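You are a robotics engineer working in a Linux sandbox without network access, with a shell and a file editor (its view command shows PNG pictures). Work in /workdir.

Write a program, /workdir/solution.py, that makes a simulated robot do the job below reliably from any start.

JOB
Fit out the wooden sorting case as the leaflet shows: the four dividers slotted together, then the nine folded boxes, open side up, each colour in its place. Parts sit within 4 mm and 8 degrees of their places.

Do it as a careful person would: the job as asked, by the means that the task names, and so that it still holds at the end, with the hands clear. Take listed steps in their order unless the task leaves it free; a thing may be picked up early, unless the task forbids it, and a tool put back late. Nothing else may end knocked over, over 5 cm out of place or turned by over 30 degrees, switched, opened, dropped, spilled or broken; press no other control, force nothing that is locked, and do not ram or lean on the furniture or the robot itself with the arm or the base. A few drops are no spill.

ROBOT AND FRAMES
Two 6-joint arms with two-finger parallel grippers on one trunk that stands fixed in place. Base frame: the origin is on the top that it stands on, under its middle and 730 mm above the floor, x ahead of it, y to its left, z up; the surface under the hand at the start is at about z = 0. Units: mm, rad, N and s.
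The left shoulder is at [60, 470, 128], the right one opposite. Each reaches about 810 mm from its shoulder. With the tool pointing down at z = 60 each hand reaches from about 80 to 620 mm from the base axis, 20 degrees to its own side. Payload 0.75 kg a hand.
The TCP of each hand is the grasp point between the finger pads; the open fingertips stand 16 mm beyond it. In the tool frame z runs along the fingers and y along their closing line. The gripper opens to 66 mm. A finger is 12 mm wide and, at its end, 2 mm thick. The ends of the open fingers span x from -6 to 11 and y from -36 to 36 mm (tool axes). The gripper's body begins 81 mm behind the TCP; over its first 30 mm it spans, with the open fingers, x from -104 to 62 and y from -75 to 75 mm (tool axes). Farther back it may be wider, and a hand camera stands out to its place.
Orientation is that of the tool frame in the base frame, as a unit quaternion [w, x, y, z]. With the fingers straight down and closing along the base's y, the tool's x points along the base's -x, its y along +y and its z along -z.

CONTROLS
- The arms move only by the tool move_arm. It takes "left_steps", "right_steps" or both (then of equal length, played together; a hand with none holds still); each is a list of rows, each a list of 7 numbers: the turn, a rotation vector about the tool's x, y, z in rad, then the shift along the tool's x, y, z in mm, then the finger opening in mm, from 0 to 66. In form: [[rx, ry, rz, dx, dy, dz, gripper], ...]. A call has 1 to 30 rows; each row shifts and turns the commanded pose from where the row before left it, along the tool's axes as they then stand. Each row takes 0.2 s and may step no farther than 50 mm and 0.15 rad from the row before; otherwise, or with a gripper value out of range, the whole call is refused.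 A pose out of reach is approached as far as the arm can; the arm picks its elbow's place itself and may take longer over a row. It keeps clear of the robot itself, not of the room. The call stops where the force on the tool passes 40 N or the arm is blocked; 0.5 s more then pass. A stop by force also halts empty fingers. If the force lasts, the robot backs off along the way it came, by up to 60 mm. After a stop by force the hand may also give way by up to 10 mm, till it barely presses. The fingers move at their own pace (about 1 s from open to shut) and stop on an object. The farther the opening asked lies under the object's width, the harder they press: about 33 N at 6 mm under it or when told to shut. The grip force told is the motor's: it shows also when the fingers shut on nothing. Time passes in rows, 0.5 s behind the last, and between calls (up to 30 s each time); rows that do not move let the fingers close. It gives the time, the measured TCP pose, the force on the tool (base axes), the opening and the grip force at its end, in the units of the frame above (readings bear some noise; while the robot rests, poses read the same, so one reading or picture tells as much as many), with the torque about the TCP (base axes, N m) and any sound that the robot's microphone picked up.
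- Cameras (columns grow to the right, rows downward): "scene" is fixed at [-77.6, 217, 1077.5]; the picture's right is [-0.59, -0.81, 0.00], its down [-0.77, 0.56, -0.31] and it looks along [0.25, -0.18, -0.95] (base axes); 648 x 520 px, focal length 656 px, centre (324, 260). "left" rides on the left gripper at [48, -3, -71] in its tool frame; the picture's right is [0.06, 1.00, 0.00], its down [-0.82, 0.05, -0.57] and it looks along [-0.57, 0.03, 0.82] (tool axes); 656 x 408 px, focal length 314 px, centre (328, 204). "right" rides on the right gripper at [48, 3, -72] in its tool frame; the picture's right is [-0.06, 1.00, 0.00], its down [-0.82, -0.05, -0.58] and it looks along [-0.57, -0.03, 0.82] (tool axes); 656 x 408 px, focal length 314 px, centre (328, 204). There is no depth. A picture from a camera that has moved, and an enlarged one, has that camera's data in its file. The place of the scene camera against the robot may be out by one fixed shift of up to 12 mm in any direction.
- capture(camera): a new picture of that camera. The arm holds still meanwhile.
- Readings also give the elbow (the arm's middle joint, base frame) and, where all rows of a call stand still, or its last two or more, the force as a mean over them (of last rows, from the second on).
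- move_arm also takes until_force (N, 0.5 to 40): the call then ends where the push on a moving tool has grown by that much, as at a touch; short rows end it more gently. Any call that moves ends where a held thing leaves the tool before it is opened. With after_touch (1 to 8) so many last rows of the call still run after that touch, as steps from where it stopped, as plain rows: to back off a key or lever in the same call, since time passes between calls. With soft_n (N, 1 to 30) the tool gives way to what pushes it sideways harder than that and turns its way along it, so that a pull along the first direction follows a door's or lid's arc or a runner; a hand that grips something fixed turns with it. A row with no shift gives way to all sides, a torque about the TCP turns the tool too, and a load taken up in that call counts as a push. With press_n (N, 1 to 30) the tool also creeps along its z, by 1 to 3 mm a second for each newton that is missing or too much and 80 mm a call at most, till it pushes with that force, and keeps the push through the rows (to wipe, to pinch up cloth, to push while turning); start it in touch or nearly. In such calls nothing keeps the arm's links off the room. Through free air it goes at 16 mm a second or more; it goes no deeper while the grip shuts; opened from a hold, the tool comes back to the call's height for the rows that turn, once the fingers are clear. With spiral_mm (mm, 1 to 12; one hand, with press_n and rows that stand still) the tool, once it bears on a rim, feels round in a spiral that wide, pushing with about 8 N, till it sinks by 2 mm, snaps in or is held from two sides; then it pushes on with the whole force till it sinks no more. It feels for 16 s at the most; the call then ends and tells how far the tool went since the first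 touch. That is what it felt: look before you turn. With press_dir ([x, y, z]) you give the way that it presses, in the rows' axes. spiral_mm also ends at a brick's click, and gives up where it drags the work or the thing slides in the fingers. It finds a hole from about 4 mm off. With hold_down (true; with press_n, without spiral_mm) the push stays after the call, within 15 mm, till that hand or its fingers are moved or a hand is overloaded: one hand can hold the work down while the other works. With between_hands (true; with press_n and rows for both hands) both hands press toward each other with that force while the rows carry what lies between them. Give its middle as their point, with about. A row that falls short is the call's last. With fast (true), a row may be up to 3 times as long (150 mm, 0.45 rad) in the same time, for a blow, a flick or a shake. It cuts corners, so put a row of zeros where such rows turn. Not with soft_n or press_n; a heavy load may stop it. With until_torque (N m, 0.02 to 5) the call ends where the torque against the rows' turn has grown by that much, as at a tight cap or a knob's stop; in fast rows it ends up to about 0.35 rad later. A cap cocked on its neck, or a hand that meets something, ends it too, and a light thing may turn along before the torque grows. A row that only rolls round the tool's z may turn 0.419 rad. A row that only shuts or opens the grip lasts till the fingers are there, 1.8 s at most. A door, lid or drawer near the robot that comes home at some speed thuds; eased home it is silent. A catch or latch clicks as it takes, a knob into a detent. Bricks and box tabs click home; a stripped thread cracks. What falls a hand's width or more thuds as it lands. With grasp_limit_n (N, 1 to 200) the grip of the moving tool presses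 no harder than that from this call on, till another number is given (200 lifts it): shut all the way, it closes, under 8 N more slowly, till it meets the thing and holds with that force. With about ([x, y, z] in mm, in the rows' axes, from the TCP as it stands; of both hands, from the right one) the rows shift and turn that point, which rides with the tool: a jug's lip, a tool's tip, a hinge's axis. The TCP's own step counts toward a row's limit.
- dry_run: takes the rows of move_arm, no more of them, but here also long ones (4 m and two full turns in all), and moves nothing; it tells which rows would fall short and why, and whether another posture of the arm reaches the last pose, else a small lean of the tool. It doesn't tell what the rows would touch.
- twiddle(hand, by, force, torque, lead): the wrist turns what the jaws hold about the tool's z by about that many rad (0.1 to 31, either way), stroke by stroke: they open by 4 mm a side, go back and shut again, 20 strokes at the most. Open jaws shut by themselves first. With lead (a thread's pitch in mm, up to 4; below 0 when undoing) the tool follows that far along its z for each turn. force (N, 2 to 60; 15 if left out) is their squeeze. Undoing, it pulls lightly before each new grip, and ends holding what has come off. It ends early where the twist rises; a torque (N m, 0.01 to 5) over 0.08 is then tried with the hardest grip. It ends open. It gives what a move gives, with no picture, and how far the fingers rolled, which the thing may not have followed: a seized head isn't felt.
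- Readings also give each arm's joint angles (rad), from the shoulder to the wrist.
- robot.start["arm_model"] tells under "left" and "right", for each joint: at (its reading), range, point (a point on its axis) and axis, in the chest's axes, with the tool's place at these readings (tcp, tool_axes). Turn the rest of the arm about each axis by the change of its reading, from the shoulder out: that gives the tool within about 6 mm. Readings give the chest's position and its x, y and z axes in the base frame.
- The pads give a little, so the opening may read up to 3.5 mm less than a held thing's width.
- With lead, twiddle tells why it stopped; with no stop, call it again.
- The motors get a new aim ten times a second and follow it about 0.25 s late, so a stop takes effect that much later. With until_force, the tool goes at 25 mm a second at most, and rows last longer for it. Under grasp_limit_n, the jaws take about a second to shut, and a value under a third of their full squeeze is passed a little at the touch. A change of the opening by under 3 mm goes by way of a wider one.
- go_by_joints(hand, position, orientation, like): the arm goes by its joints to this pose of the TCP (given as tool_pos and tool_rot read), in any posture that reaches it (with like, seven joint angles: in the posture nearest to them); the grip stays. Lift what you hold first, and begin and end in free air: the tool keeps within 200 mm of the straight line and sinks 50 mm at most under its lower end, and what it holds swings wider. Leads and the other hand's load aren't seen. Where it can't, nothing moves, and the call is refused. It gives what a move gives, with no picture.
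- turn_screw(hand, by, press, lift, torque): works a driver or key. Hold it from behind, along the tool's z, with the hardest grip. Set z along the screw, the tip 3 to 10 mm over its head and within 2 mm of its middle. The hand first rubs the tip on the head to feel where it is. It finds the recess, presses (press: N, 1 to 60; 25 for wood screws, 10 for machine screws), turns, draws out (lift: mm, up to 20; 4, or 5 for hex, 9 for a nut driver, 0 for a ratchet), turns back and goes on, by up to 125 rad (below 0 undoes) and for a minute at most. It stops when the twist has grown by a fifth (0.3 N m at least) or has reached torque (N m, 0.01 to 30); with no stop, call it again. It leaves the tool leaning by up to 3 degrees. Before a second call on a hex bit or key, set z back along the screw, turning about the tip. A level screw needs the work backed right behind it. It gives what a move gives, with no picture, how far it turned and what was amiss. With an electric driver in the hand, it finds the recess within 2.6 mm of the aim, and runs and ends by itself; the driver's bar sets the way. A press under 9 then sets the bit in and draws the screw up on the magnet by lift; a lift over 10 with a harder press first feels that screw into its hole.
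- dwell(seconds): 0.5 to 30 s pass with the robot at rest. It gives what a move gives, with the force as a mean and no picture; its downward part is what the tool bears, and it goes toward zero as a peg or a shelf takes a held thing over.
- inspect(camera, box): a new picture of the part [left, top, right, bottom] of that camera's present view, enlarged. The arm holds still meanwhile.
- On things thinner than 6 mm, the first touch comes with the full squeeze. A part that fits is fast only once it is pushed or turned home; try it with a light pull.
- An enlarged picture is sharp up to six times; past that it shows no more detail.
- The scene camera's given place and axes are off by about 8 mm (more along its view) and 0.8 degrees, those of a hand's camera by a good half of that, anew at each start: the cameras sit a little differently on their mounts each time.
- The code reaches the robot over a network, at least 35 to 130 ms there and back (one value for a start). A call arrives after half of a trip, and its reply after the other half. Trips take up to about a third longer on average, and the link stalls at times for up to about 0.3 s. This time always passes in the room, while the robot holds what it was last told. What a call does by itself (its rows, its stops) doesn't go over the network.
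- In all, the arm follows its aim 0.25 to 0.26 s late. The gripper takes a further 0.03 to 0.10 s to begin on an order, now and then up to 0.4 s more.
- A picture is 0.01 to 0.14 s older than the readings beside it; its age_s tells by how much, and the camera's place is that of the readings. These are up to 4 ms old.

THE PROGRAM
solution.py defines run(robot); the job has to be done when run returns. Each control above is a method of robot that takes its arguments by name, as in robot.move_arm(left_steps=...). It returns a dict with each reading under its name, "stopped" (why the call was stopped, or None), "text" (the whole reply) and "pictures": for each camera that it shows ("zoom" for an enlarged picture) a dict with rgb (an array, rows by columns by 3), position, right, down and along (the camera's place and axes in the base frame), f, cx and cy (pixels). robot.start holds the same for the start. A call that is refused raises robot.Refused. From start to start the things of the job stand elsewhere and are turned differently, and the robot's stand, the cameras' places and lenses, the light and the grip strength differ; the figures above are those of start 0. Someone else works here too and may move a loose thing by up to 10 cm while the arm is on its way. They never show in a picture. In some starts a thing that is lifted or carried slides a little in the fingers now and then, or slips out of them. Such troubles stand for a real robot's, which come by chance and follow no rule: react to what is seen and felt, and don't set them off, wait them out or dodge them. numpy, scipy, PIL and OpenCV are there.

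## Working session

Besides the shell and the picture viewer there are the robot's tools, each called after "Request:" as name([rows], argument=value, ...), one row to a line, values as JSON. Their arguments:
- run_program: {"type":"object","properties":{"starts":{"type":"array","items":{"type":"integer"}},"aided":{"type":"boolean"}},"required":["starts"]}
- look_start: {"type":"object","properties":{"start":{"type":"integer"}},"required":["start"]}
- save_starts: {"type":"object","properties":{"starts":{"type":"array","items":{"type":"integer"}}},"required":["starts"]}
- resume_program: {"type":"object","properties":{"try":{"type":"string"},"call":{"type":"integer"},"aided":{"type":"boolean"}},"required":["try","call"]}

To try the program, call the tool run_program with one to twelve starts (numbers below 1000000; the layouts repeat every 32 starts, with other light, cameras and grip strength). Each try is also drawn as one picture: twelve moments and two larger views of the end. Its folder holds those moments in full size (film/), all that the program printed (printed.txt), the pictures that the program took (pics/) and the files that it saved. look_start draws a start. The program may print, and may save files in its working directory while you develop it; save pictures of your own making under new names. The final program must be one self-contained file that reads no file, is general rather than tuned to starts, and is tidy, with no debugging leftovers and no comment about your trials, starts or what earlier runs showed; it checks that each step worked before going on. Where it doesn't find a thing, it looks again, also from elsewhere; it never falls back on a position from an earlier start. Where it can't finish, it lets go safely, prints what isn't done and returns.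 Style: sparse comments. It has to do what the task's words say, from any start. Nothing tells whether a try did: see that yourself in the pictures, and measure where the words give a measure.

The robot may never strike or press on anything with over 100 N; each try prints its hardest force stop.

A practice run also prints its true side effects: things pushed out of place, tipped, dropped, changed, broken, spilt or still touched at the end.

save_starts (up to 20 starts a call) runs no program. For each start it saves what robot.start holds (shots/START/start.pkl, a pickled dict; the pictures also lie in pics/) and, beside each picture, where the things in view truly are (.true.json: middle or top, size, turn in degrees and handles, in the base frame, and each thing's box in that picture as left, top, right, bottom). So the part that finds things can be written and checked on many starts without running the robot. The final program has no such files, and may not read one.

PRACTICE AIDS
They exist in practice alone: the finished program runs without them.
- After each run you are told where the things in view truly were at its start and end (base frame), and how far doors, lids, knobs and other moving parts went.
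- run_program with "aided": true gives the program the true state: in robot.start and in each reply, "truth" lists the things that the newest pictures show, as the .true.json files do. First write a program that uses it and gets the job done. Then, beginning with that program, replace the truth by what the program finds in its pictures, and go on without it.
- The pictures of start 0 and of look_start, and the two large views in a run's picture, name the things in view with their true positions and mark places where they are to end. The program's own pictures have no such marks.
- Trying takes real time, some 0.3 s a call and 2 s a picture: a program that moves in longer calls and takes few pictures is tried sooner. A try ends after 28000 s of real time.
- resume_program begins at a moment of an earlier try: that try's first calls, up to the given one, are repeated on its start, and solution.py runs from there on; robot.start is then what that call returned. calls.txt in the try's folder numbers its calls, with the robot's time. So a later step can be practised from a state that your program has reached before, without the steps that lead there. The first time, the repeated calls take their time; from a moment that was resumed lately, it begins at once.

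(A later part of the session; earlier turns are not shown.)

```bash
cd /workdir && cat src/40_view.py src/42_colour.py src/44_fit.py src/65_calib.py
```

```text
# ---------------------------------------------------------------- pictures

HAND_LENS, HAND_PICTURE = (313.9, 328.0, 204.0), (408, 656)


def clip_near(points, near=4.0):
    """The vertices of a convex piece (camera frame) once all behind the near plane is cut off."""
    front, back = points[points[:, 2] >= near], points[points[:, 2] < near]
    cuts = [a + (b - a) * (a[2] - near) / (a[2] - b[2]) for a in front for b in back]
    return np.vstack([front] + cuts)


class Camera:
    """A pinhole camera with a mask of what the robot's own parts leave free."""

    def __init__(self, pose, lens, size):
        self.pose, self.f, self.centre, self.size = pose, lens[0], np.array(lens[1:]), size
        self.free = np.ones(size, np.uint8)

    def project(self, points):
        d = (points - self.pose.p) @ self.pose.R
        return self.centre + self.f * d[..., :2] / np.maximum(d[..., 2:], 1e-3), d[..., 2]

    def rays(self, uv):
        return np.concatenate([(uv - self.centre) / self.f, np.ones_like(uv[..., :1])], -1) @ self.pose.R.T

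    def on_plane(self, uv, z):
        rays = self.rays(np.asarray(uv, float))
        return self.pose.p + rays * ((z - self.pose.p[2]) / np.minimum(rays[..., 2:], -1e-3))

    def cover(self, piece, margin=0):
        """The pixels of a convex piece."""
        mask = np.zeros(self.size, np.uint8)
        d = clip_near((piece - self.pose.p) @ self.pose.R)
        if len(d):
            uv = np.clip(self.centre + self.f * d[:, :2] / d[:, 2:], -3e4, 3e4)
            hull = cv2.convexHull(np.round(uv - 0.5).astype(np.int32))
            cv2.fillConvexPoly(mask, hull, 1)
            if margin:
                cv2.polylines(mask, [hull], True, 1, 2 * int(margin))
        return mask

    def hide(self, pieces, margin):
        for piece in pieces:
            self.free &= 1 - self.cover(piece, margin)

    def sees(self, points, blockers=()):
        uv, depth = self.project(points)
        seen = (depth > 15) & np.all((uv > 2) & (uv < np.array(self.size[::-1]) - 2), axis=1)
        seen[seen] = self.free[uv[seen, 1].astype(int), uv[seen, 0].astype(int)] > 0
        for thing in blockers:
            local = thing.pose.inv()
            origin = local @ self.pose.p
            rays = local @ points[seen] - origin
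            near = entries(origin, rays, thing.shape.bounds[None]) < 1
            if near.any():
                near[near] = entries(origin, rays[near], thing.shape.solids, 0.25) < 1
                seen[seen] = ~near
        return seen


def told_pose(picture):
    u, _, vt = np.linalg.svd(np.column_stack([picture["right"], picture["down"], picture["along"]]))
    return Pose(picture["position"], u @ vt)


def told_lens(picture):
    return picture["f"], picture["cx"], picture["cy"]


class Scene(Camera):
    """The fixed camera."""

    def __init__(self, picture):
        super().__init__(told_pose(picture), told_lens(picture), np.shape(picture["rgb"])[:2])
        self.side, self.gains = "scene", np.ones(3)


# Hue in degrees, saturation, and brightness against the mat's, once the mat has its true tint.
MAT_TINT = np.array([0.92, 1.0, 1.06])
GATES = {"red": [((-12, 11), (0.5, 2), (0.55, 9))],
         "orange": [((16, 40), (0.54, 2), (0.85, 9))],
         "yellow": [((42, 68), (0.55, 2), (0.65, 9))],
         "green": [((76, 118), (0.45, 2), (0.45, 9))],
         "teal": [((152, 189), (0.32, 2), (0.55, 9))],
         "blue": [((198, 230), (0.48, 2), (0.5, 9))],
         "purple": [((246, 283), (0.28, 2), (0.45, 9))],
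         "pink": [((303, 346), (0.28, 2), (0.7, 9))],
         "white": [(None, (-1, 0.135), (1.4, 9)), (None, (-1, 0.065), (0.65, 9)),
                   ((0, 60), (-1, 0.16), (0.65, 1.5))],
         "dark": [((-8, 27), (0.11, 0.61), (0.12, 1.45))],
         "wood": [((27, 66), (0.12, 0.57), (0.65, 9)), ((27, 66), (0.04, 0.3), (1.8, 9))],
         "mat": [((180, 236), (0.06, 0.26), (0.35, 1.5))]}


def between(x, limits, soft):
    return np.clip(np.minimum(x - limits[0], limits[1] - x) / (2 * soft) + 0.5, 0, 1)


def gate(hsv, hues, saturations, brightnesses):
    hue, saturation, brightness = hsv
    passed = between(saturation, saturations, 0.03) * between(brightness, brightnesses, 0.12)
    if hues:
        middle = (hues[0] + hues[1]) / 2
        passed *= between(wrap(hue - middle, 360) + middle, hues, 3)
    return passed


def balanced_hsv(rgb, gains):
    """A burnt-out channel counts as the brightest, and what colour is left there counts double."""
    balanced, burnt = (rgb * gains / 255).astype(np.float32), rgb > 248
    balanced = np.where(burnt, balanced.max(2, keepdims=True), balanced)
    hue, saturation, value = cv2.split(cv2.cvtColor(balanced, cv2.COLOR_RGB2HSV))
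    saturation += np.minimum(saturation, 0.09) * burnt.any(2)
    sparse = [plane[::4, ::4] for plane in (hue, saturation, value)]
    for colour, ratio in (("mat", 1.0), ("wood", 1.9)):
        found = sparse[2][gate(sparse, *GATES[colour][0][:2], (0.2, 9)) > 0.9]
        if len(found) > 400:
            return hue, saturation, value / np.percentile(found, 60) * ratio
    return hue, saturation, value / 0.43


def white_balance(views):
    """Gains that give the mat, the largest dull area in the middle of the table, its true tint."""
    points = lattice(((150, -250, MAT_TOP), (480, 350, MAT_TOP)), 6)
    pixels = np.vstack([view.sample(view.rgb, points) for view in views]) + 1
    tints = pixels / pixels[:, 1:2]
    tints = tints[(tints[:, 0] < 1.2 * tints[:, 2]) & (pixels[:, 1] > 45) & (pixels[:, 1] < 170)]
    tint = np.median(tints, 0)
    gains = MAT_TINT / np.median(tints[norm(tints - tint) < 0.06], 0)
    return gains / gains.mean()


class View(Camera):
    """A picture, taken by its owner, with the robot's limbs masked out."""

    def __init__(self, owner, picture, limbs):
        self.owner, self.limbs, self.maps = owner, [limb.corners() for limb in limbs], {}
        self.rgb = cv2.GaussianBlur(np.asarray(picture["rgb"], np.float32), (0, 0), 0.7)
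        super().__init__(owner.pose, told_lens(picture), self.rgb.shape[:2])
        self.place()

    def place(self):
        self.hide(self.limbs, self.f * 2 / self.pose.p[2])

    def moved(self, pose):
        view = copy.copy(self)
        view.pose = pose
        return view

    def hsv(self):
        return balanced_hsv(self.rgb, self.owner.gains)

    def like(self, colour):
        """How much each pixel looks like a colour, or like any of several that are named together."""
        if colour not in self.maps:
            gates = [limits for name in colour.split() for limits in GATES[name]]
            self.maps[colour] = np.max([gate(self.hsv, *limits) for limits in gates], 0).astype(np.float32)
        return self.maps[colour]

    def sample(self, image, points, blockers=()):
        """An image's values at those of some points that are in sight."""
        uv = self.project(points[self.sees(points, blockers)])[0]
        return self.values(image, uv[:, None])[:, 0] if len(uv) else image[:0, 0]

    def values(self, image, uv, border=cv2.BORDER_REPLICATE):
        at = (uv - 0.5).astype(np.float32).reshape(len(uv), -1, 2)
        return cv2.remap(image, at, None, cv2.INTER_LINEAR, borderMode=border).reshape(uv.shape[:-1] + image.shape[2:])

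    def profiles(self, image, uv, normal, steps, along):
        """The image across each edge point, averaged along the edge."""
        tangent = normal[:, ::-1] * (1, -1)
        at = uv[:, None, None] + normal[:, None, None] * steps[:, None, None] + tangent[:, None, None] * along[:, None]
        return self.values(image, at).mean(2)

    def nearest_edges(self, uv, normal, reach):
        """How far along each normal the likeliest edge lies, and how clear it is."""
        steps = np.arange(-reach - 1, reach + 1.01, 0.5)
        profile = self.profiles(self.rgb, uv, normal, steps, np.arange(-1.5, 2))
        slope = norm(profile[:, 2:] - profile[:, :-2])
        offset, height = peaks(slope, steps[1:-1], reach)
        return offset, ramp(height, 2.5, 14)

    def nearest_outline(self, colour, uv, normal, reach):
        """The same for where a colour ends, going outward."""
        steps = np.arange(-reach - 4, reach + 4.01)
        profile = self.profiles(self.like(colour), uv, normal, steps, np.array([-1.0, 1.0]))
        free = self.values(self.free, uv[:, None] + normal[:, None] * steps[:, None], cv2.BORDER_CONSTANT)
        inside, outside = profile[:, :-6] + profile[:, 1:-5] + profile[:, 2:-4], \
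            profile[:, 4:-2] + profile[:, 5:-1] + profile[:, 6:]
        offset, height = peaks(np.maximum(inside - outside, 0) / 3 * free[:, 6:] * free[:, :-6], steps[3:-3], reach)
        return offset, ramp(height, 0.15, 0.5)


class HandView(View):
    """A picture from a hand's camera, placed by the arm's present calibration."""

    def __init__(self, arm, picture, limbs):
        self.q, self.width = arm.solve(told_pose(picture) @ CAMERA_MOUNT[arm.side].inv()), arm.width
        super().__init__(arm, picture, limbs)

    def place(self):
        arm = self.owner
        tool = arm.true(self.q)
        self.pose, self.free = tool @ arm.mount, np.ones(self.size, np.uint8)
        self.hide([tool @ piece for piece in finger_pieces(self.width)], self.f * arm.doubt)
        self.hide(self.limbs, self.f * arm.doubt / 2)


def peaks(strength, steps, reach):
    a, b, c = strength[:, :-2], strength[:, 1:-1], strength[:, 2:]
    merit = np.where((b >= c) & (b > a), np.sqrt(b) * np.exp(-0.5 * (steps[1:-1] / reach) ** 2), 0)
    best = np.arange(len(merit)), merit.argmax(1)
    share = 0.5 * (a - c)[best] / np.minimum((a - 2 * b + c)[best], -1e-6)
    return steps[1:-1][best[1]] + np.clip(share, -1, 1) * (steps[1] - steps[0]), b[best] * (merit[best] > 0)


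# ---------------------------------------------------------------- fitting shapes to pictures

def sigmas(shift, turn):
    return np.r_[np.broadcast_to(shift, 3), np.broadcast_to(turn, 3) * DEG].astype(float)


FIXED, SLACK = sigmas(1e-3, 1e-4), sigmas(0.4, 0.08)


def measure(view, thing, reach, outline, blockers):
    """Edge points of a thing in a view: where they are, how they move the picture, how far off they show."""
    eye = thing.pose.inv() @ view.pose.p
    scale = view.f / norm(eye)
    edges, spacing = (thing.shape.silhouette(eye), 1.5) if outline else (thing.shape.edges, 1)
    points, directions = sample_edges(edges, spacing * np.clip(5 / scale, 1, 8))
    points, directions = thing.pose @ points, directions @ thing.pose.R.T
    seen = view.sees(points, blockers if outline else [thing, *blockers])
    points, directions = points[seen], directions[seen]
    if not len(points):
        return points, points, np.zeros(0), np.zeros(0)
    reach = max(3, round(reach * scale)) if outline else reach + round(thing.shape.rough * scale)
    uv, depth = view.project(points)
    normal = unit(view.project(points + 0.1 * directions)[0] - uv)[:, ::-1] * (-1, 1)
    if outline:
        middle = view.project(thing.pose @ thing.shape.bounds.mean(0))[0]
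        normal *= np.where(np.sum((uv - middle) * normal, 1) < 0, -1, 1)[:, None]
        offset, weight = view.nearest_outline(thing.shape.colour, uv, normal, reach)
    else:
        offset, weight = view.nearest_edges(uv, normal, reach)
    gradient = np.c_[view.f * normal, -np.sum(normal * (uv - view.centre), 1)] / depth[:, None] @ view.pose.R.T
    return points, gradient, offset, weight


class Match:
    """A thing's pose, and the cameras', adjusted till its edges lie on those in the pictures.

    spread is the doubt about the thing's pose along its own axes, slack that about each camera's.
    It is first drawn to the outline of its colour (reaches in mm), then to single edges (in pixels).
    """

    def __init__(self, thing, views, spread, slack=SLACK, blockers=(), outline=(), edges=(3, 2, 1.5)):
        self.thing, self.views, self.blockers = thing.at(thing.pose), list(views), blockers
        prior = np.diag(np.r_[spread, np.tile(slack, len(views))] ** -2.0)
        x = np.zeros(len(prior))
        for reach, by_colour in [(r, True) for r in outline] + [(r, False) for r in edges]:
            J, offset, weight, pixels = self.linearise(reach, by_colour)
            scale = np.hypot(0.7, pixels * reach / 4) if by_colour else \
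                np.hypot(max(reach / 4, 0.4), pixels * thing.shape.rough)
            change = np.zeros(len(x))
            for loose in (3, 2, 1, 1):
                trust = weight / (1 + ((offset - J @ change) / (loose * scale)) ** 2) / scale ** 2
                self.information = (J.T * trust) @ J
                change = np.linalg.solve(self.information + prior, (J.T * trust) @ offset - prior @ x)
            x += change
            self.thing.pose = thing.pose @ Pose(x[:3], rot(x[3:6]))
            self.views = [view.moved(view.pose.nudged(twist)) for view, twist in zip(views, x[6:].reshape(-1, 6))]
        self.pose, self.count = self.thing.pose, len(offset)
        self.hits = np.sqrt(weight) * np.exp(-0.5 * ((offset - J @ change) / (1.4 * scale)) ** 2)
        self.support, self.merit = self.hits.sum() / max(self.count, 1), np.sum(self.hits - 0.42)
        self.strain = x @ prior @ x
        self.doubt = np.sqrt(np.diag(np.linalg.inv(self.information + prior)))[:6]

    def fill(self):
        """How much of the thing's visible body has its colour."""
        points = self.pose @ self.thing.shape.core
        shown = np.concatenate([view.sample(view.like(self.thing.shape.colour), points, self.blockers)
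                                for view in self.views])
        return shown.sum() / max(len(shown), 1)

    def linearise(self, reach, outline):
        rows, pose = [], self.thing.pose
        for k, view in enumerate(self.views):
            points, gradient, offset, weight = measure(view, self.thing, reach, outline, self.blockers)
            J = np.zeros((len(points), 6 + 6 * len(self.views)))
            J[:, :6] = np.c_[gradient @ pose.R, np.cross(points - pose.p, gradient) @ pose.R]
            J[:, 6 * k + 6:6 * k + 12] = -np.c_[gradient, np.cross(points - view.pose.p, gradient)]
            rows.append((J, offset, weight, norm(gradient)))
        return (np.concatenate(column) for column in zip(*rows))


def from_above(view, image, z, step):
    """An image laid out on a level plane; returns it with the mask of what is seen and the grid."""
    x, y = (np.arange(low, high, step) for low, high in TABLE)
    grid = np.stack(np.broadcast_arrays(x[None], y[:, None], z), -1)
    uv, depth = view.project(grid)
    uv = np.clip(uv, -1e4, 1e4)
    seen = view.values(view.free, uv, cv2.BORDER_CONSTANT) * (depth > 20) * (norm(grid - view.pose.p) < 3.2 * view.pose.p[2])
    return view.values(image, uv) * seen, seen.astype(np.float32), grid


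def best_places(signs, grid, pattern, yaws, least, apart, count):
    """Where a map of +1 (the colour), -1 (not) and 0 (unseen) agrees best with a pattern, and how well."""
    step = grid[0, 1, 0] - grid[0, 0, 0]
    rows, columns = np.nonzero(signs > 0)
    if not len(rows):
        return []
    size, wanted, unwanted = pattern
    half = int(size / step)
    part = np.s_[max(rows.min() - half, 0):rows.max() + half, max(columns.min() - half, 0):columns.max() + half]
    signs, grid = signs[part].astype(np.float32), grid[part]
    across, along = np.mgrid[-half:half + 1, -half:half + 1] * step
    scores = []
    for yaw in yaws:
        x, y = along * np.cos(yaw) + across * np.sin(yaw), np.abs(across * np.cos(yaw) - along * np.sin(yaw))
        inside, outside = wanted(x, y), unwanted(x, y)
        kernel = (inside / inside.sum() - outside / outside.sum()).astype(np.float32)
        scores.append(cv2.filter2D(signs, -1, kernel, borderType=cv2.BORDER_CONSTANT))
    best, which, places = np.max(scores, 0), np.argmax(scores, 0), []
    while len(places) < count and best.max() > least:
        at = np.unravel_index(best.argmax(), best.shape)
        place = level(*grid[at], yaws[which[at]])
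        places.append(place)
        best[np.all(np.abs(place.inv() @ grid)[..., :2] < apart, axis=-1) & (np.abs(wrap(yaws[which] - place.yaw, np.pi)) < 0.3)
             | (norm(grid - place.p) < min(apart))] = 0
    return places


def within(x, y, long, wide):
    return (np.abs(x) < long) & (y < wide)


CASE_PATTERN = (175, lambda x, y: 1.4 * within(x, y, 100, 100) - within(x, y, 75, 75),
                lambda x, y: within(x, y, 124, 124) & ~within(x, y, 104, 104))
MAT_PATTERN = (490, lambda x, y: within(x, y, 262, 350) & ~within(x - 40, y, 262, 310),
               lambda x, y: within(x + 50, y, 262, 400) & ~within(x, y, 273, 360))
LEAFLET_PATTERN = (260, lambda x, y: within(x - 20, y, 16, 200),
                   lambda x, y: within(x + 14, y, 10, 210) | within(x - 10, np.abs(y - 240), 20, 20))
BOX_PATTERN = (66, lambda x, y: within(x, y, 25, 25), lambda x, y: within(x, y, 46, 46) & ~within(x, y, 38, 38))
STRIP_PATTERN = (116, lambda x, y: within(x, y, 92, 2.6),
                 lambda x, y: within(x, np.abs(y - 17), 92, 1.4) | within(np.abs(x) - 106, y, 8, 4))


def guesses(view, thing, z, hidden=()):
    """Level poses at height z where a view shows something of this thing's colour and size."""
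    pattern, step, yaws, least, apart, count = {
        "case": (CASE_PATTERN, 5.0, np.arange(0, 90, 5), 0.55, (45, 45), 3),
        "box": (BOX_PATTERN, 3.0, np.arange(0, 90, 15), 0.75, (30, 30), 3),
        "divider": (STRIP_PATTERN, 2.5, np.arange(0, 180, 3), 0.55, (110, 9), 4)}[thing.kind]
    image = view.like(thing.shape.colour).copy()
    for other in hidden:
        image *= 1 - view.cover(other.corners(), 1 if other.kind != "leaflet" else 5)
    found, seen, grid = from_above(view, image, z, step)
    if thing.kind == "divider":
        found = cv2.dilate(found, np.ones((2, 2))) * seen
    return best_places(2 * found - seen, grid, pattern, yaws * DEG, least, apart, count)


def fused_place(views, colour, z, pattern):
    """The best place of a large pattern, square to the robot or nearly, in all views together."""
    maps = [from_above(view, view.like(colour), z, 6.0) for view in views]
    found, seen = (np.sum([m[k] for m in maps], 0) for k in (0, 1))
    places = best_places((2 * found - seen) / np.maximum(seen, 1), maps[0][2], pattern, np.arange(-24, 25, 2) * DEG,
                         0.5, (50, 50), 1)
    return places[0] if places else None


# ---------------------------------------------------------------- calibration

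def cross_matrix(v):
    return np.cross(np.eye(3), v)


class Calibration:
    """Finds the errors of each arm's foot, joints and camera mount from sightings of the case and the fingers."""

    DOUBT = np.r_[sigmas(1.5, (0.35, 0.35, 0.01)), np.array([1.2, 0.6, 0.6, 2.5, 1.0, 3.0]) * DEG, sigmas(4, 0.35)]

    def __init__(self, world):
        self.world, self.errors = world, np.zeros((2, 18))
        self.sightings, self.mounts, self.misfits = [], {}, np.zeros(0)

    def columns(self, arm):
        first = 18 * self.world.arms.index(arm)
        return slice(first, first + 18)

    def jacobian(self, arm, q):
        """How the camera moves against the case with all errors, and with the case's own place."""
        tool = arm.true(q)
        eye = tool @ arm.mount.p
        J = np.zeros((6, 39))
        own = J[:, self.columns(arm)]
        own[:, :6] = np.eye(6)
        own[:3, 3:6] = -cross_matrix(eye - arm.shoulder)
        own[:, 6:12] = arm.jacobian(q + arm.offsets, eye)
        own[:3, 12:15] = own[3:, 15:] = tool.R
        J[0, 36] = J[1, 37] = -1
        J[:, 38] = -np.r_[np.cross(UP, eye - self.world.case.pose.p), UP]
        return J

    @staticmethod
    def weight(match, slack):
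        return np.linalg.inv(np.linalg.inv(match.information[6:, 6:] + np.diag(sigmas(50, 10) ** -2)) + np.diag(slack ** 2))

    def add_case(self, match):
        view, case = match.views[0], self.world.case
        case.pose = case.pose or level(*match.pose.p[:2], MAT_TOP, match.pose.yaw)
        self.sightings.append((view.owner, view.q, match.pose.inv() @ view.pose, self.weight(match, sigmas(0.3, 0.05))))

    def add_fingers(self, match):
        self.mounts[match.views[0].owner] = match.views[0].pose, self.weight(match, sigmas(0.15, 0.05))

    def solve(self):
        case, prior = self.world.case, np.r_[self.DOUBT, self.DOUBT, 1e3, 1e3, 10] ** -2.0
        for tolerance in (1e6, 1e4, 300, 50, 30, 30):
            H, b, misfits = np.diag(prior), -prior * np.r_[self.errors.ravel(), 0, 0, 0], []
            for arm, q, camera, weight in self.sightings:
                J, off = self.jacobian(arm, q), (case.pose @ camera).minus(arm.true(q) @ arm.mount)
                misfits.append(off @ weight @ off)
                weighted = J.T @ weight / (1 + misfits[-1] / tolerance)
                H, b = H + weighted @ J, b + weighted @ off
            for arm, (mount, weight) in self.mounts.items():
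                at = slice(self.columns(arm).stop - 6, self.columns(arm).stop)
                H[at, at] += weight
                b[at] += weight @ mount.minus(arm.mount)
            change = np.linalg.solve(H, b)
            self.errors += change[:36].reshape(2, 18)
            if case.pose:
                case.pose = case.pose.nudged(np.r_[change[36:38], 0, 0, 0, change[38]])
            for arm, error in zip(self.world.arms, self.errors):
                arm.base = Pose(arm.shoulder).nudged(error[:6]) @ Pose(-arm.shoulder)
                arm.offsets, arm.mount = error[6:12].copy(), CAMERA_MOUNT[arm.side].nudged(error[12:])
        self.information, self.misfits = H, np.array(misfits)
```

```bash
cd /workdir && cat src/60_world.py src/80_hands.py
```

```text
# ---------------------------------------------------------------- the table and the ways across it

class World:
    """The arms and the things, as far as they are known."""

    def __init__(self, robot):
        self.robot = robot
        self.arms = [Arm(robot, side) for side in ("left", "right")]
        self.scene = Scene(robot.start["pictures"]["scene"])
        self.case, self.mat = Thing("case", case_shape()), Thing("mat", mat_shape())
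        self.leaflet = Thing("leaflet", leaflet_shape())
        self.strips = [Thing(colour + " divider", strip_shape(colour)) for colour in ("dark", "dark", "white", "white")]
        self.boxes = [Thing(colour + " box", box_shape(colour)) for row in LAYOUT for colour in row]
        self.parts = self.strips + self.boxes
        self.seats, self.strays, self.bumps, self.walls = {}, set(), [], []
        self.fixtures = [block(((-24, -24, 0), (24, 24, 400))), block(((-52, -52, 0), (52, 52, 24)))]
        for arm in self.arms:
            self.fixtures += [block(((-95, -95, 0), (95, 95, 24)), Pose(arm.shoulder * (1, 1, 0))),
                              block(((-68, -68, 0), (68, 68, 160)), Pose(arm.shoulder * (1, 1, 0)))]

    def other(self, arm):
        return self.arms[arm is self.arms[0]]

    def put(self, thing, pose):
        """Notes a thing's pose; what is seated in the case goes with it."""
        thing.pose = pose
        self.strays.discard(thing)
        if thing is self.case:
            for part, seat in self.seats.items():
                part.pose = pose @ seat

    def seat(self, part, place):
        """Notes a part's place in the case, or with None that it has none; what is in it helps to find the case."""
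        self.seats.pop(part, None)
        if place:
            self.seats[part] = place
            self.put(part, self.case.pose @ place)
        grid = self.strips if all(strip in self.seats for strip in self.strips) else []
        self.case.shape = case_shape(" ".join(["wood"] + [seated.shape.colour for seated in self.seats]),
                                     [self.seats[strip] @ edge for strip in grid for edge in strip.shape.edges
                                      if edge[:, 2].min() > STRIP_HIGH / 2 - 0.1])

    def things(self, skip=()):
        return [t for t in [self.case, self.leaflet] + self.parts if t.pose and t not in skip]

    def obstacles(self, skip=()):
        return self.things(skip) + self.fixtures + self.bumps + self.walls

    def ground(self, points):
        """The height of the mat or the table under each point."""
        if not self.mat.pose:
            return np.full(points.shape[:-1], MAT_TOP)
        return MAT_TOP * np.all(np.abs(self.mat.pose.inv() @ points)[..., :2] < self.mat.shape.bounds[1, :2], axis=-1)

    def lying(self, part, pose):
        """The nearest pose in which a part lies flat on the ground."""
        R = squared_to(pose.R, UP)
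        return Pose((*pose.p[:2], self.ground(pose.p) + np.abs(R[2]) @ part.shape.bounds[1]), R)

    def room(self, arm, path, width, obstacles, laden=True):
        """The arm's clearance from these obstacles at each of the joint readings; all but the fingers need more."""
        points = np.array([arm.body(q, width, laden) for q in path])
        flat = points.reshape(-1, 3)
        room = np.full(len(flat), 150.0)
        low, high = flat.min(0) - 100, flat.max(0) + 100
        for thing in obstacles:
            ends = thing.corners()
            if np.all(ends.max(0) > low) and np.all(ends.min(0) < high):
                near = np.all((flat > ends.min(0) - 100) & (flat < ends.max(0) + 100), axis=1)
                if near.any():
                    room[near] = np.minimum(room[near], thing.gaps(flat[near]))
        room = room.reshape(len(path), -1)
        room[:, -BULKY_POINTS:] -= 8
        return room.min(1)

    def clearance(self, arm, path, width=None):
        obstacles = self.obstacles([a.held for a in self.arms]) + [block(((-900, -900, -99), (900, 900, MAT_TOP)))]
        return self.room(arm, path, arm.width if width is None else width, obstacles)

    def apart(self, arm, path):
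        """The arm's clearance from the other one."""
        other = self.other(arm)
        fingers = block(((-24, -other.width / 2 - 25, -81), (33, other.width / 2 + 25, 17)), other.pose)
        return self.room(arm, path, arm.width, other.limbs() + [fingers] + [other.held] * bool(other.held))


def densify(arm, path, step):
    dense = [path[0]]
    for a, b in zip(path, path[1:]):
        count = int(max(norm(arm.tool(b).p - arm.tool(a).p), 150 * np.abs(b - a).max()) / step) + 1
        dense += [a + (b - a) * (k + 1) / count for k in range(count)]
    return dense


def effort(a, b):
    return norm((np.asarray(a) - b) * (1.5, 1.5, 1.2, 0.7, 0.7, 0.45))


class Pilot:
    """Moves the arms through free air."""

    def __init__(self, world):
        self.world = world
        self.chance = np.random.default_rng(0)

    def routes(self, arm, goal):
        start, end = arm.pose, arm.true(goal)
        yield arm.line(start, end, 40)
        yield [goal]
        for height in (25, 60, 120, 200):
            top = min(start.p[2], end.p[2]) + height
            a, b = (pose.raised(max(top - pose.p[2], 0)) for pose in (start, end))
            ends = [arm.joints_for(a), arm.joints_for(b)]
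            if all(q is not None for q in ends):
                across = arm.line(a, b, 40)
                yield across and ends[:1] + across + [goal]
                yield ends + [goal]
        for spread in np.linspace(0.15, 0.7, 40):
            detour = self.chance.normal(size=6) * spread * (0.7, 0.7, 0.7, 0.5, 0.5, 1.0) - (0, spread / 2, 0, 0, 0, 0)
            shares = (0.5,) if spread < 0.3 else (0.1, 0.9)
            yield [np.clip(arm.q + (goal - arm.q) * s + detour, *JOINT_RANGE.T) for s in shares] + [goal]

    def is_clear(self, arm, dense, room, margin):
        """The margin may be short at the ends only, and has to grow away from them."""
        run = np.r_[0, np.cumsum(norm(np.diff([arm.tool(q).p for q in dense], axis=0)))]
        return np.all(room >= np.minimum(margin, np.minimum(room[0] + 0.1 * run, room[-1] + 0.1 * (run[-1] - run)) - 2))

    def travel(self, arm, goal, margin=18, may_ask=True):
        """Takes the arm to these joint readings; the other arm makes way if it has to."""
        world = self.world
        may_ask = may_ask and not world.other(arm).busy
        if may_ask and world.apart(arm, [goal])[0] < 35:
            self.park(world.other(arm))
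        blocked = 0
        for route in self.routes(arm, goal):
            if not route:
                continue
            dense = densify(arm, [arm.q] + route, 22)
            if not self.is_clear(arm, dense, world.clearance(arm, dense), margin):
                continue
            if self.is_clear(arm, dense, world.apart(arm, dense), 35):
                return self.follow(arm, route)
            blocked += 1
            if may_ask and blocked > 2:
                break
        if not (may_ask and blocked):
            raise Trouble(f"no clear way for the {arm.side} arm")
        self.park(world.other(arm))
        return self.travel(arm, goal, margin, False)

    def follow(self, arm, route):
        if not arm.aim_known:
            arm.resync()
        stopped = arm.play(route)
        if stopped:
            raise Trouble(f"the {arm.side} arm was stopped on its way: {stopped}")

    def settle(self, arm, pose, tolerance, tries=4):
        """Eases the tool down to a pose, again and again till the fingertips, or the corners of what they hold,
        land within a tolerance along their own axes. The misses correct the aim."""
        q = arm.joints_for(pose)
        if q is None:
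            raise Trouble(f"the {arm.side} arm does not reach")
        frame, points = (arm.hold, corners(arm.held.shape.bounds)) if arm.held else (Pose(FINGERTIP), np.zeros(3))
        for _ in range(tries):
            self.follow(arm, [q + BACK_OFF * share for share in (1, 1, 0.5, 0.2, 0.07, 0)])
            miss = arm.tool(arm.q).minus(arm.tool(q))
            arm.aim = arm.solve(arm.tool(arm.aim).nudged(miss * (0.8 if norm(miss[:3]) > 3.5 else 0.35)))
            if np.all(np.abs((pose @ frame).inv() @ arm.pose @ frame @ points - points) < tolerance):
                break

    def slide(self, arm, pose, step=8):
        """Goes straight to a pose, slowly at both ends; tells why it stopped early, if it did."""
        path = arm.line(arm.pose, pose, step)
        if not path:
            raise Trouble(f"the {arm.side} arm does not reach")
        path.insert(0, arm.q + (path[0] - arm.q) * 0.25)
        path[-1:] = [path[-2] + (path[-1] - path[-2]) * share for share in (0.65, 1)]
        return arm.play(path)

    def park(self, arm):
        self.travel(arm, arm.joints_for(Pose((270, arm.shoulder[1], 260), DOWN)), may_ask=False)

    def viewpoints(self, arm, target, distances, slopes):
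        """Joint readings at which the target shows in the part of the picture that the fingers leave free."""
        found = []
        for distance, slope in itertools.product(distances, slopes):
            for bearing in np.arange(1 if slope == 90 else 12) * 30 * DEG:
                turn = rot_z(bearing) @ rot_y((90 - slope) * DEG)
                for spin in np.arange(12) * 30 * DEG:
                    camera = Pose(target + turn[:, 2] * distance, turn @ DOWN @ rot_z(spin) @ rot_x(-19 * DEG))
                    q = arm.joints_for(camera @ arm.mount.inv())
                    if q is not None and q[2] > 0.55:
                        found.append(q)
        return found


# ---------------------------------------------------------------- picking up and putting down

HOVER = 65.0
SQUEEZE = {"box": 8, "divider": 14}
Grasp = collections.namedtuple("Grasp", "pose span opening cost")
Plan = collections.namedtuple("Plan", "cost arm grasp target")


def cheapest(plans):
    return min(filter(None, plans), key=lambda plan: plan.cost, default=None)


def tool_at(tip, R):
    return Pose(tip, R) @ Pose(-FINGERTIP)


def lifted(pose, height):
    """The tool drawn back upward in the plane of its pads."""
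    across = pose.R[:, 1]
    return pose.shifted(unit(UP - across * across[2]) * height)


def centred(hold):
    """The fingers centre a part between them and turn it square to them."""
    return Pose(hold.p * (1, 0, 1), squared_to(hold.R, np.array([0, 1, 0])))


def box_grasps(leans):
    return [Grasp(tool_at((0, 0, 4 if abs(lean) < 30 else 0), rot_z(k * np.pi / 2) @ DOWN @ rot_y(lean * DEG)),
                  BOX_WIDE, opening, abs(lean) / 20 + (OPEN - opening) / 6)
            for k in range(4) for lean in leans for opening in (OPEN, 59)]


def edge_grasps(roll=0.0, leans=(0, -18, 18)):
    """Across a divider's thickness, from its upper edge or, rolled by pi, from its lower one."""
    return [Grasp(Pose(R=rot_x(roll)) @ tool_at((along, 0, abs(lean) / 10 - 3.5), rot_z(k * np.pi) @ DOWN @ rot_y(lean * DEG)),
                  STRIP_THICK, 16, abs(lean) / 15 + abs(abs(along) - (52 if roll else 0)) / 18)
            for k in range(2) for lean in leans for along in (0, -13, 13, -52, 52)]


def face_grasps():
    """Across the width of a divider that lies flat, off its middle so that the other hand can take it there."""
    return [Grasp(tool_at((along, -2.5 * side, 0),
                          rot_x(-side * np.pi / 2) @ rot_z(k * np.pi) @ DOWN @ rot_y(lean * DEG)),
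                  STRIP_HIGH, 30, abs(lean) / 8 + abs(abs(along) - 52) / 15)
            for side in (-1, 1) for k in range(2) for lean in (0, -15, 15) for along in (-72, -52, 52, 72)]


def is_upright(pose):
    return pose.R[2, 2] > 0.75


def grasps_for(part, pose):
    if part.kind == "box":
        return box_grasps((0, -12, 12, -24, 24) if is_upright(pose) else (-45, 45, -135, 135))
    return edge_grasps() if is_upright(pose) else face_grasps() + edge_grasps(np.pi)


class Hands:
    def __init__(self, world, pilot, eyes):
        self.world, self.pilot, self.eyes = world, pilot, eyes

    def awkwardness(self, arm, pose, width, part):
        """What it costs to come down to a tool pose; infinite if it cannot be done."""
        if pose.R[2, 2] > -0.55:
            return np.inf
        path = []
        for height in (HOVER, 0, 8, 18, 35):
            q = arm.joints_for(lifted(pose, height))
            if q is None or q[2] < 0.52 or (path and np.abs(q - path[0]).max() > 0.6):
                return np.inf
            path.append(q)
        world, q = self.world, np.array(path)
        room = world.room(arm, path, width, world.obstacles([part]), False).min()
        if room < -4 or arm.body(path[1], width, False)[-BULKY_POINTS:, 2].min() < MAT_TOP + 8:
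            return np.inf
        return 2 * ramp(-room, -9, 1) + 4 * ramp(-room, -1, 4) + 3 * ramp(-q[:, 2].min(), -0.95, -0.52) + \
            ramp(q[:, 2].max(), 2.4, 2.8) + ramp(np.abs(q[:, 5]).max(), 2.5, 2.95)

    def place_cost(self, arm, part, hold, span, target):
        return self.awkwardness(arm, target @ hold.inv(), span + 4, part)

    def plan(self, part, pose, targets):
        """The best way for an arm to take a part from this pose to one of the targets, if there is one."""
        best = Plan(np.inf, None, None, None)
        for grasp, arm in itertools.product(sorted(grasps_for(part, pose), key=lambda g: g.cost), self.world.arms):
            if grasp.cost < best.cost:
                taking = grasp.cost + self.awkwardness(arm, pose @ grasp.pose, grasp.opening, part)
                for target in targets:
                    cost = taking + (0.1 * norm(rotvec(target.R @ pose.R.T)) if target else 0)
                    if target and cost < best.cost:
                        cost += self.place_cost(arm, part, grasp.pose.inv(), grasp.span, target)
                    if cost < best.cost:
                        best = Plan(cost, arm, grasp, target)
        return best if best.arm else None

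    def pick(self, part, planner):
        """Goes over a part, measures it there and takes it; planner(part) gives the plan for where it now lies."""
        world, pilot, eyes = self.world, self.pilot, self.eyes
        views = []
        for _ in range(5):
            plan = planner(part)
            if part.kind == "divider" and not views:
                views = [eyes.locate(part, plan.arm)]
                plan = planner(part)
            arm, before = plan.arm, part.pose
            eyes.open_wide(arm)
            pilot.travel(arm, arm.joints_for(lifted(part.pose @ plan.grasp.pose, HOVER)))
            view = eyes.look(arm)
            if not eyes.track(part, [v for v in views if v.owner is arm] + [view]) or not eyes.shows(part, view):
                if not eyes.find(part, [view]):
                    eyes.locate(part, arm)
                views = []
                continue
            eyes.review(view, [part])
            strays = [stray for stray in world.strays if norm(stray.pose.p - part.pose.p) < 220]
            for stray in strays:
                eyes.locate(stray, arm)
            pose = part.pose @ plan.grasp.pose
            if not strays and is_near(part.pose, before, 15, 12) and \
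                    self.awkwardness(arm, pose, plan.grasp.opening, part) < np.inf:
                arm.grip = plan.grasp.opening
                pilot.settle(arm, lifted(pose, 24), (1.5, 1.2, 3))
                if eyes.shows(part, eyes.look(arm), 9):
                    self.take(arm, part, plan.grasp)
                self.withdraw(arm)
                if arm.held:
                    return self.check_grip(arm)
        raise Trouble(f"the {part.name} could not be measured")

    def take(self, arm, part, grasp):
        arm.busy = True
        stopped = self.pilot.slide(arm, part.pose @ grasp.pose)
        if stopped:
            raise Trouble(f"the way to the {part.name} is blocked: {stopped}")
        self.shut(arm, part, grasp.span)

    def shut(self, arm, part, span):
        hold = centred(arm.pose.inv() @ part.pose)
        arm.set_grip(0, grasp_limit_n=SQUEEZE[part.kind])
        arm.held, arm.hold, arm.span = part, hold, span
        self.world.seat(part, None)
        self.check_grip(arm)

    def grips(self, arm):
        return arm.span - min(4.5, 0.6 * arm.span) < arm.width < arm.span + 4

    def check_grip(self, arm):
        if not self.grips(arm):
            raise Trouble(f"the {arm.held.name} is not in the fingers")

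    def check_hold(self, arm, views):
        """Measures how the part lies in a hand, which it may have slid or swung in; tells whether it could."""
        part, hold = arm.held, arm.hold
        spread = sigmas(5, 4) if part.kind == "box" else sigmas((8, 4, 5), (0.005, 3, 2))
        if part.kind == "divider" and len(views) == 1:
            hold, across = centred(hold), np.abs(hold.R[1]) > 0.5
            spread = np.where(np.r_[across, ~across], np.minimum(spread, sigmas(0.1, 0.05)), spread)
        near = [(Pose(), (), ()), (Pose(), (14, 8, 4), ())] + [(Pose(UP * z), (), (9, 5)) for z in (-4, 0, 4)]
        slid = [(Pose((x, 0, z)), (), (14, 9, 5)) for x in (-12, 0, 12) for z in (-8, -4, 0, 4, 8)]
        swung = [(Pose(FINGERTIP, rot_y(angle * DEG)) @ Pose(-FINGERTIP), (14, 8, 4), (7,))
                 for angle in (-7, 7, -15, 15, -24, 24, -35, 35)]
        matches = []
        for starts in (near, slid + swung):
            matches += [Match(part.at(arm.pose @ slip @ hold), views, spread, sigmas(0.1, 0.01),
                              [self.world.case, *self.world.seats], outline, edges + FINE + (1.5, 1.5))
                        for slip, outline, edges in starts]
            best = max(filter(believable, matches), key=lambda match: match.merit, default=None)
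            if best and best.support > 0.65:
                break
        if best:
            part.pose, arm.hold = best.pose, arm.pose.inv() @ best.pose
        return bool(best)

    def carry(self, arm, pose):
        """Brings the held part to a pose."""
        q = arm.joints_for(pose @ arm.hold.inv())
        if q is None:
            raise Trouble(f"the {arm.side} arm does not reach")
        self.pilot.travel(arm, q)
        self.check_grip(arm)

    def set_down(self, arm, target):
        self.carry(arm, target.raised(55))
        self.pilot.settle(arm, target.raised(20) @ arm.hold.inv(), (2.5, 2.5, 3))
        self.pilot.slide(arm, target.raised(-0.5) @ arm.hold.inv())
        self.release(arm, 8)

    def release(self, arm, extra):
        """Opens a little, and draws the hand up."""
        arm.held = None
        arm.set_grip(min(arm.width + extra, OPEN))
        self.withdraw(arm)

    def withdraw(self, arm):
        pose = arm.pose
        for height in (HOVER, 40, 20):
            if arm.line(pose, lifted(pose, height), 10):
                self.pilot.slide(arm, lifted(pose, height), 10)
                break
        arm.busy = bool(arm.held)

    def meeting(self, giver, taker):
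        """A pose of the held divider at which the taker can have it by its upper edge, and that grasp."""
        given = (giver.hold.inv() @ FINGERTIP)[0]
        grasps = [g for g in edge_grasps(leans=(0,)) if abs((g.pose @ FINGERTIP)[0] - given) > 45]
        options = []
        for x, y, yaw, roll in itertools.product((240, 310), (-70, 0, 70), np.arange(12) * 30 * DEG,
                                                 np.array([-80, -60, -45, 45, 60, 80]) * DEG):
            pose = level(x, y, 170, yaw) @ Pose(R=rot_x(roll))
            giving = [giver.joints_for(pose @ giver.hold.inv() @ Pose(-UP * back)) for back in (0, HOVER)]
            if any(q is None for q in giving):
                continue
            for grasp in grasps:
                taking = [taker.joints_for(pose @ grasp.pose @ Pose(-UP * back)) for back in (0, HOVER)]
                if all(q is not None for q in taking):
                    joints = np.array(giving + taking)
                    slack = np.minimum(joints - JOINT_RANGE[:, 0], JOINT_RANGE[:, 1] - joints).min()
                    options.append((grasp.cost - 5 * min(slack, 0.45) + 0.3 * np.abs(joints[:, 3]).max(),
                                    pose, grasp, giving[0], taking[0]))
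        for _, pose, grasp, giving, taking in sorted(options, key=lambda option: option[0]):
            if min(self.world.clearance(giver, [giving])[0], self.world.clearance(taker, [taking])[0]) > 30:
                return pose, grasp
        raise Trouble("the hands find no place to meet")

    def hand_over(self, giver):
        """Turns a divider upright by passing it to the other hand."""
        pilot, eyes, taker, part = self.pilot, self.eyes, self.world.other(giver), giver.held
        pose, grasp = self.meeting(giver, taker)
        self.carry(giver, pose)
        eyes.open_wide(taker)
        pilot.travel(taker, taker.joints_for(pose @ grasp.pose @ Pose(-UP * HOVER)))
        if not self.check_hold(giver, [eyes.look(taker)]):
            raise Trouble(f"the {part.name} does not show in the {giver.side} hand")
        taker.grip = 26
        pilot.settle(taker, part.pose @ grasp.pose @ Pose(-UP * 35), (2, 1.5, 3))
        self.take(taker, part, grasp)
        giver.held = None
        giver.set_grip(giver.width + 16)
        pilot.slide(giver, giver.pose @ Pose(-UP * 55), 10)
        giver.busy = False
        pilot.park(giver)
```

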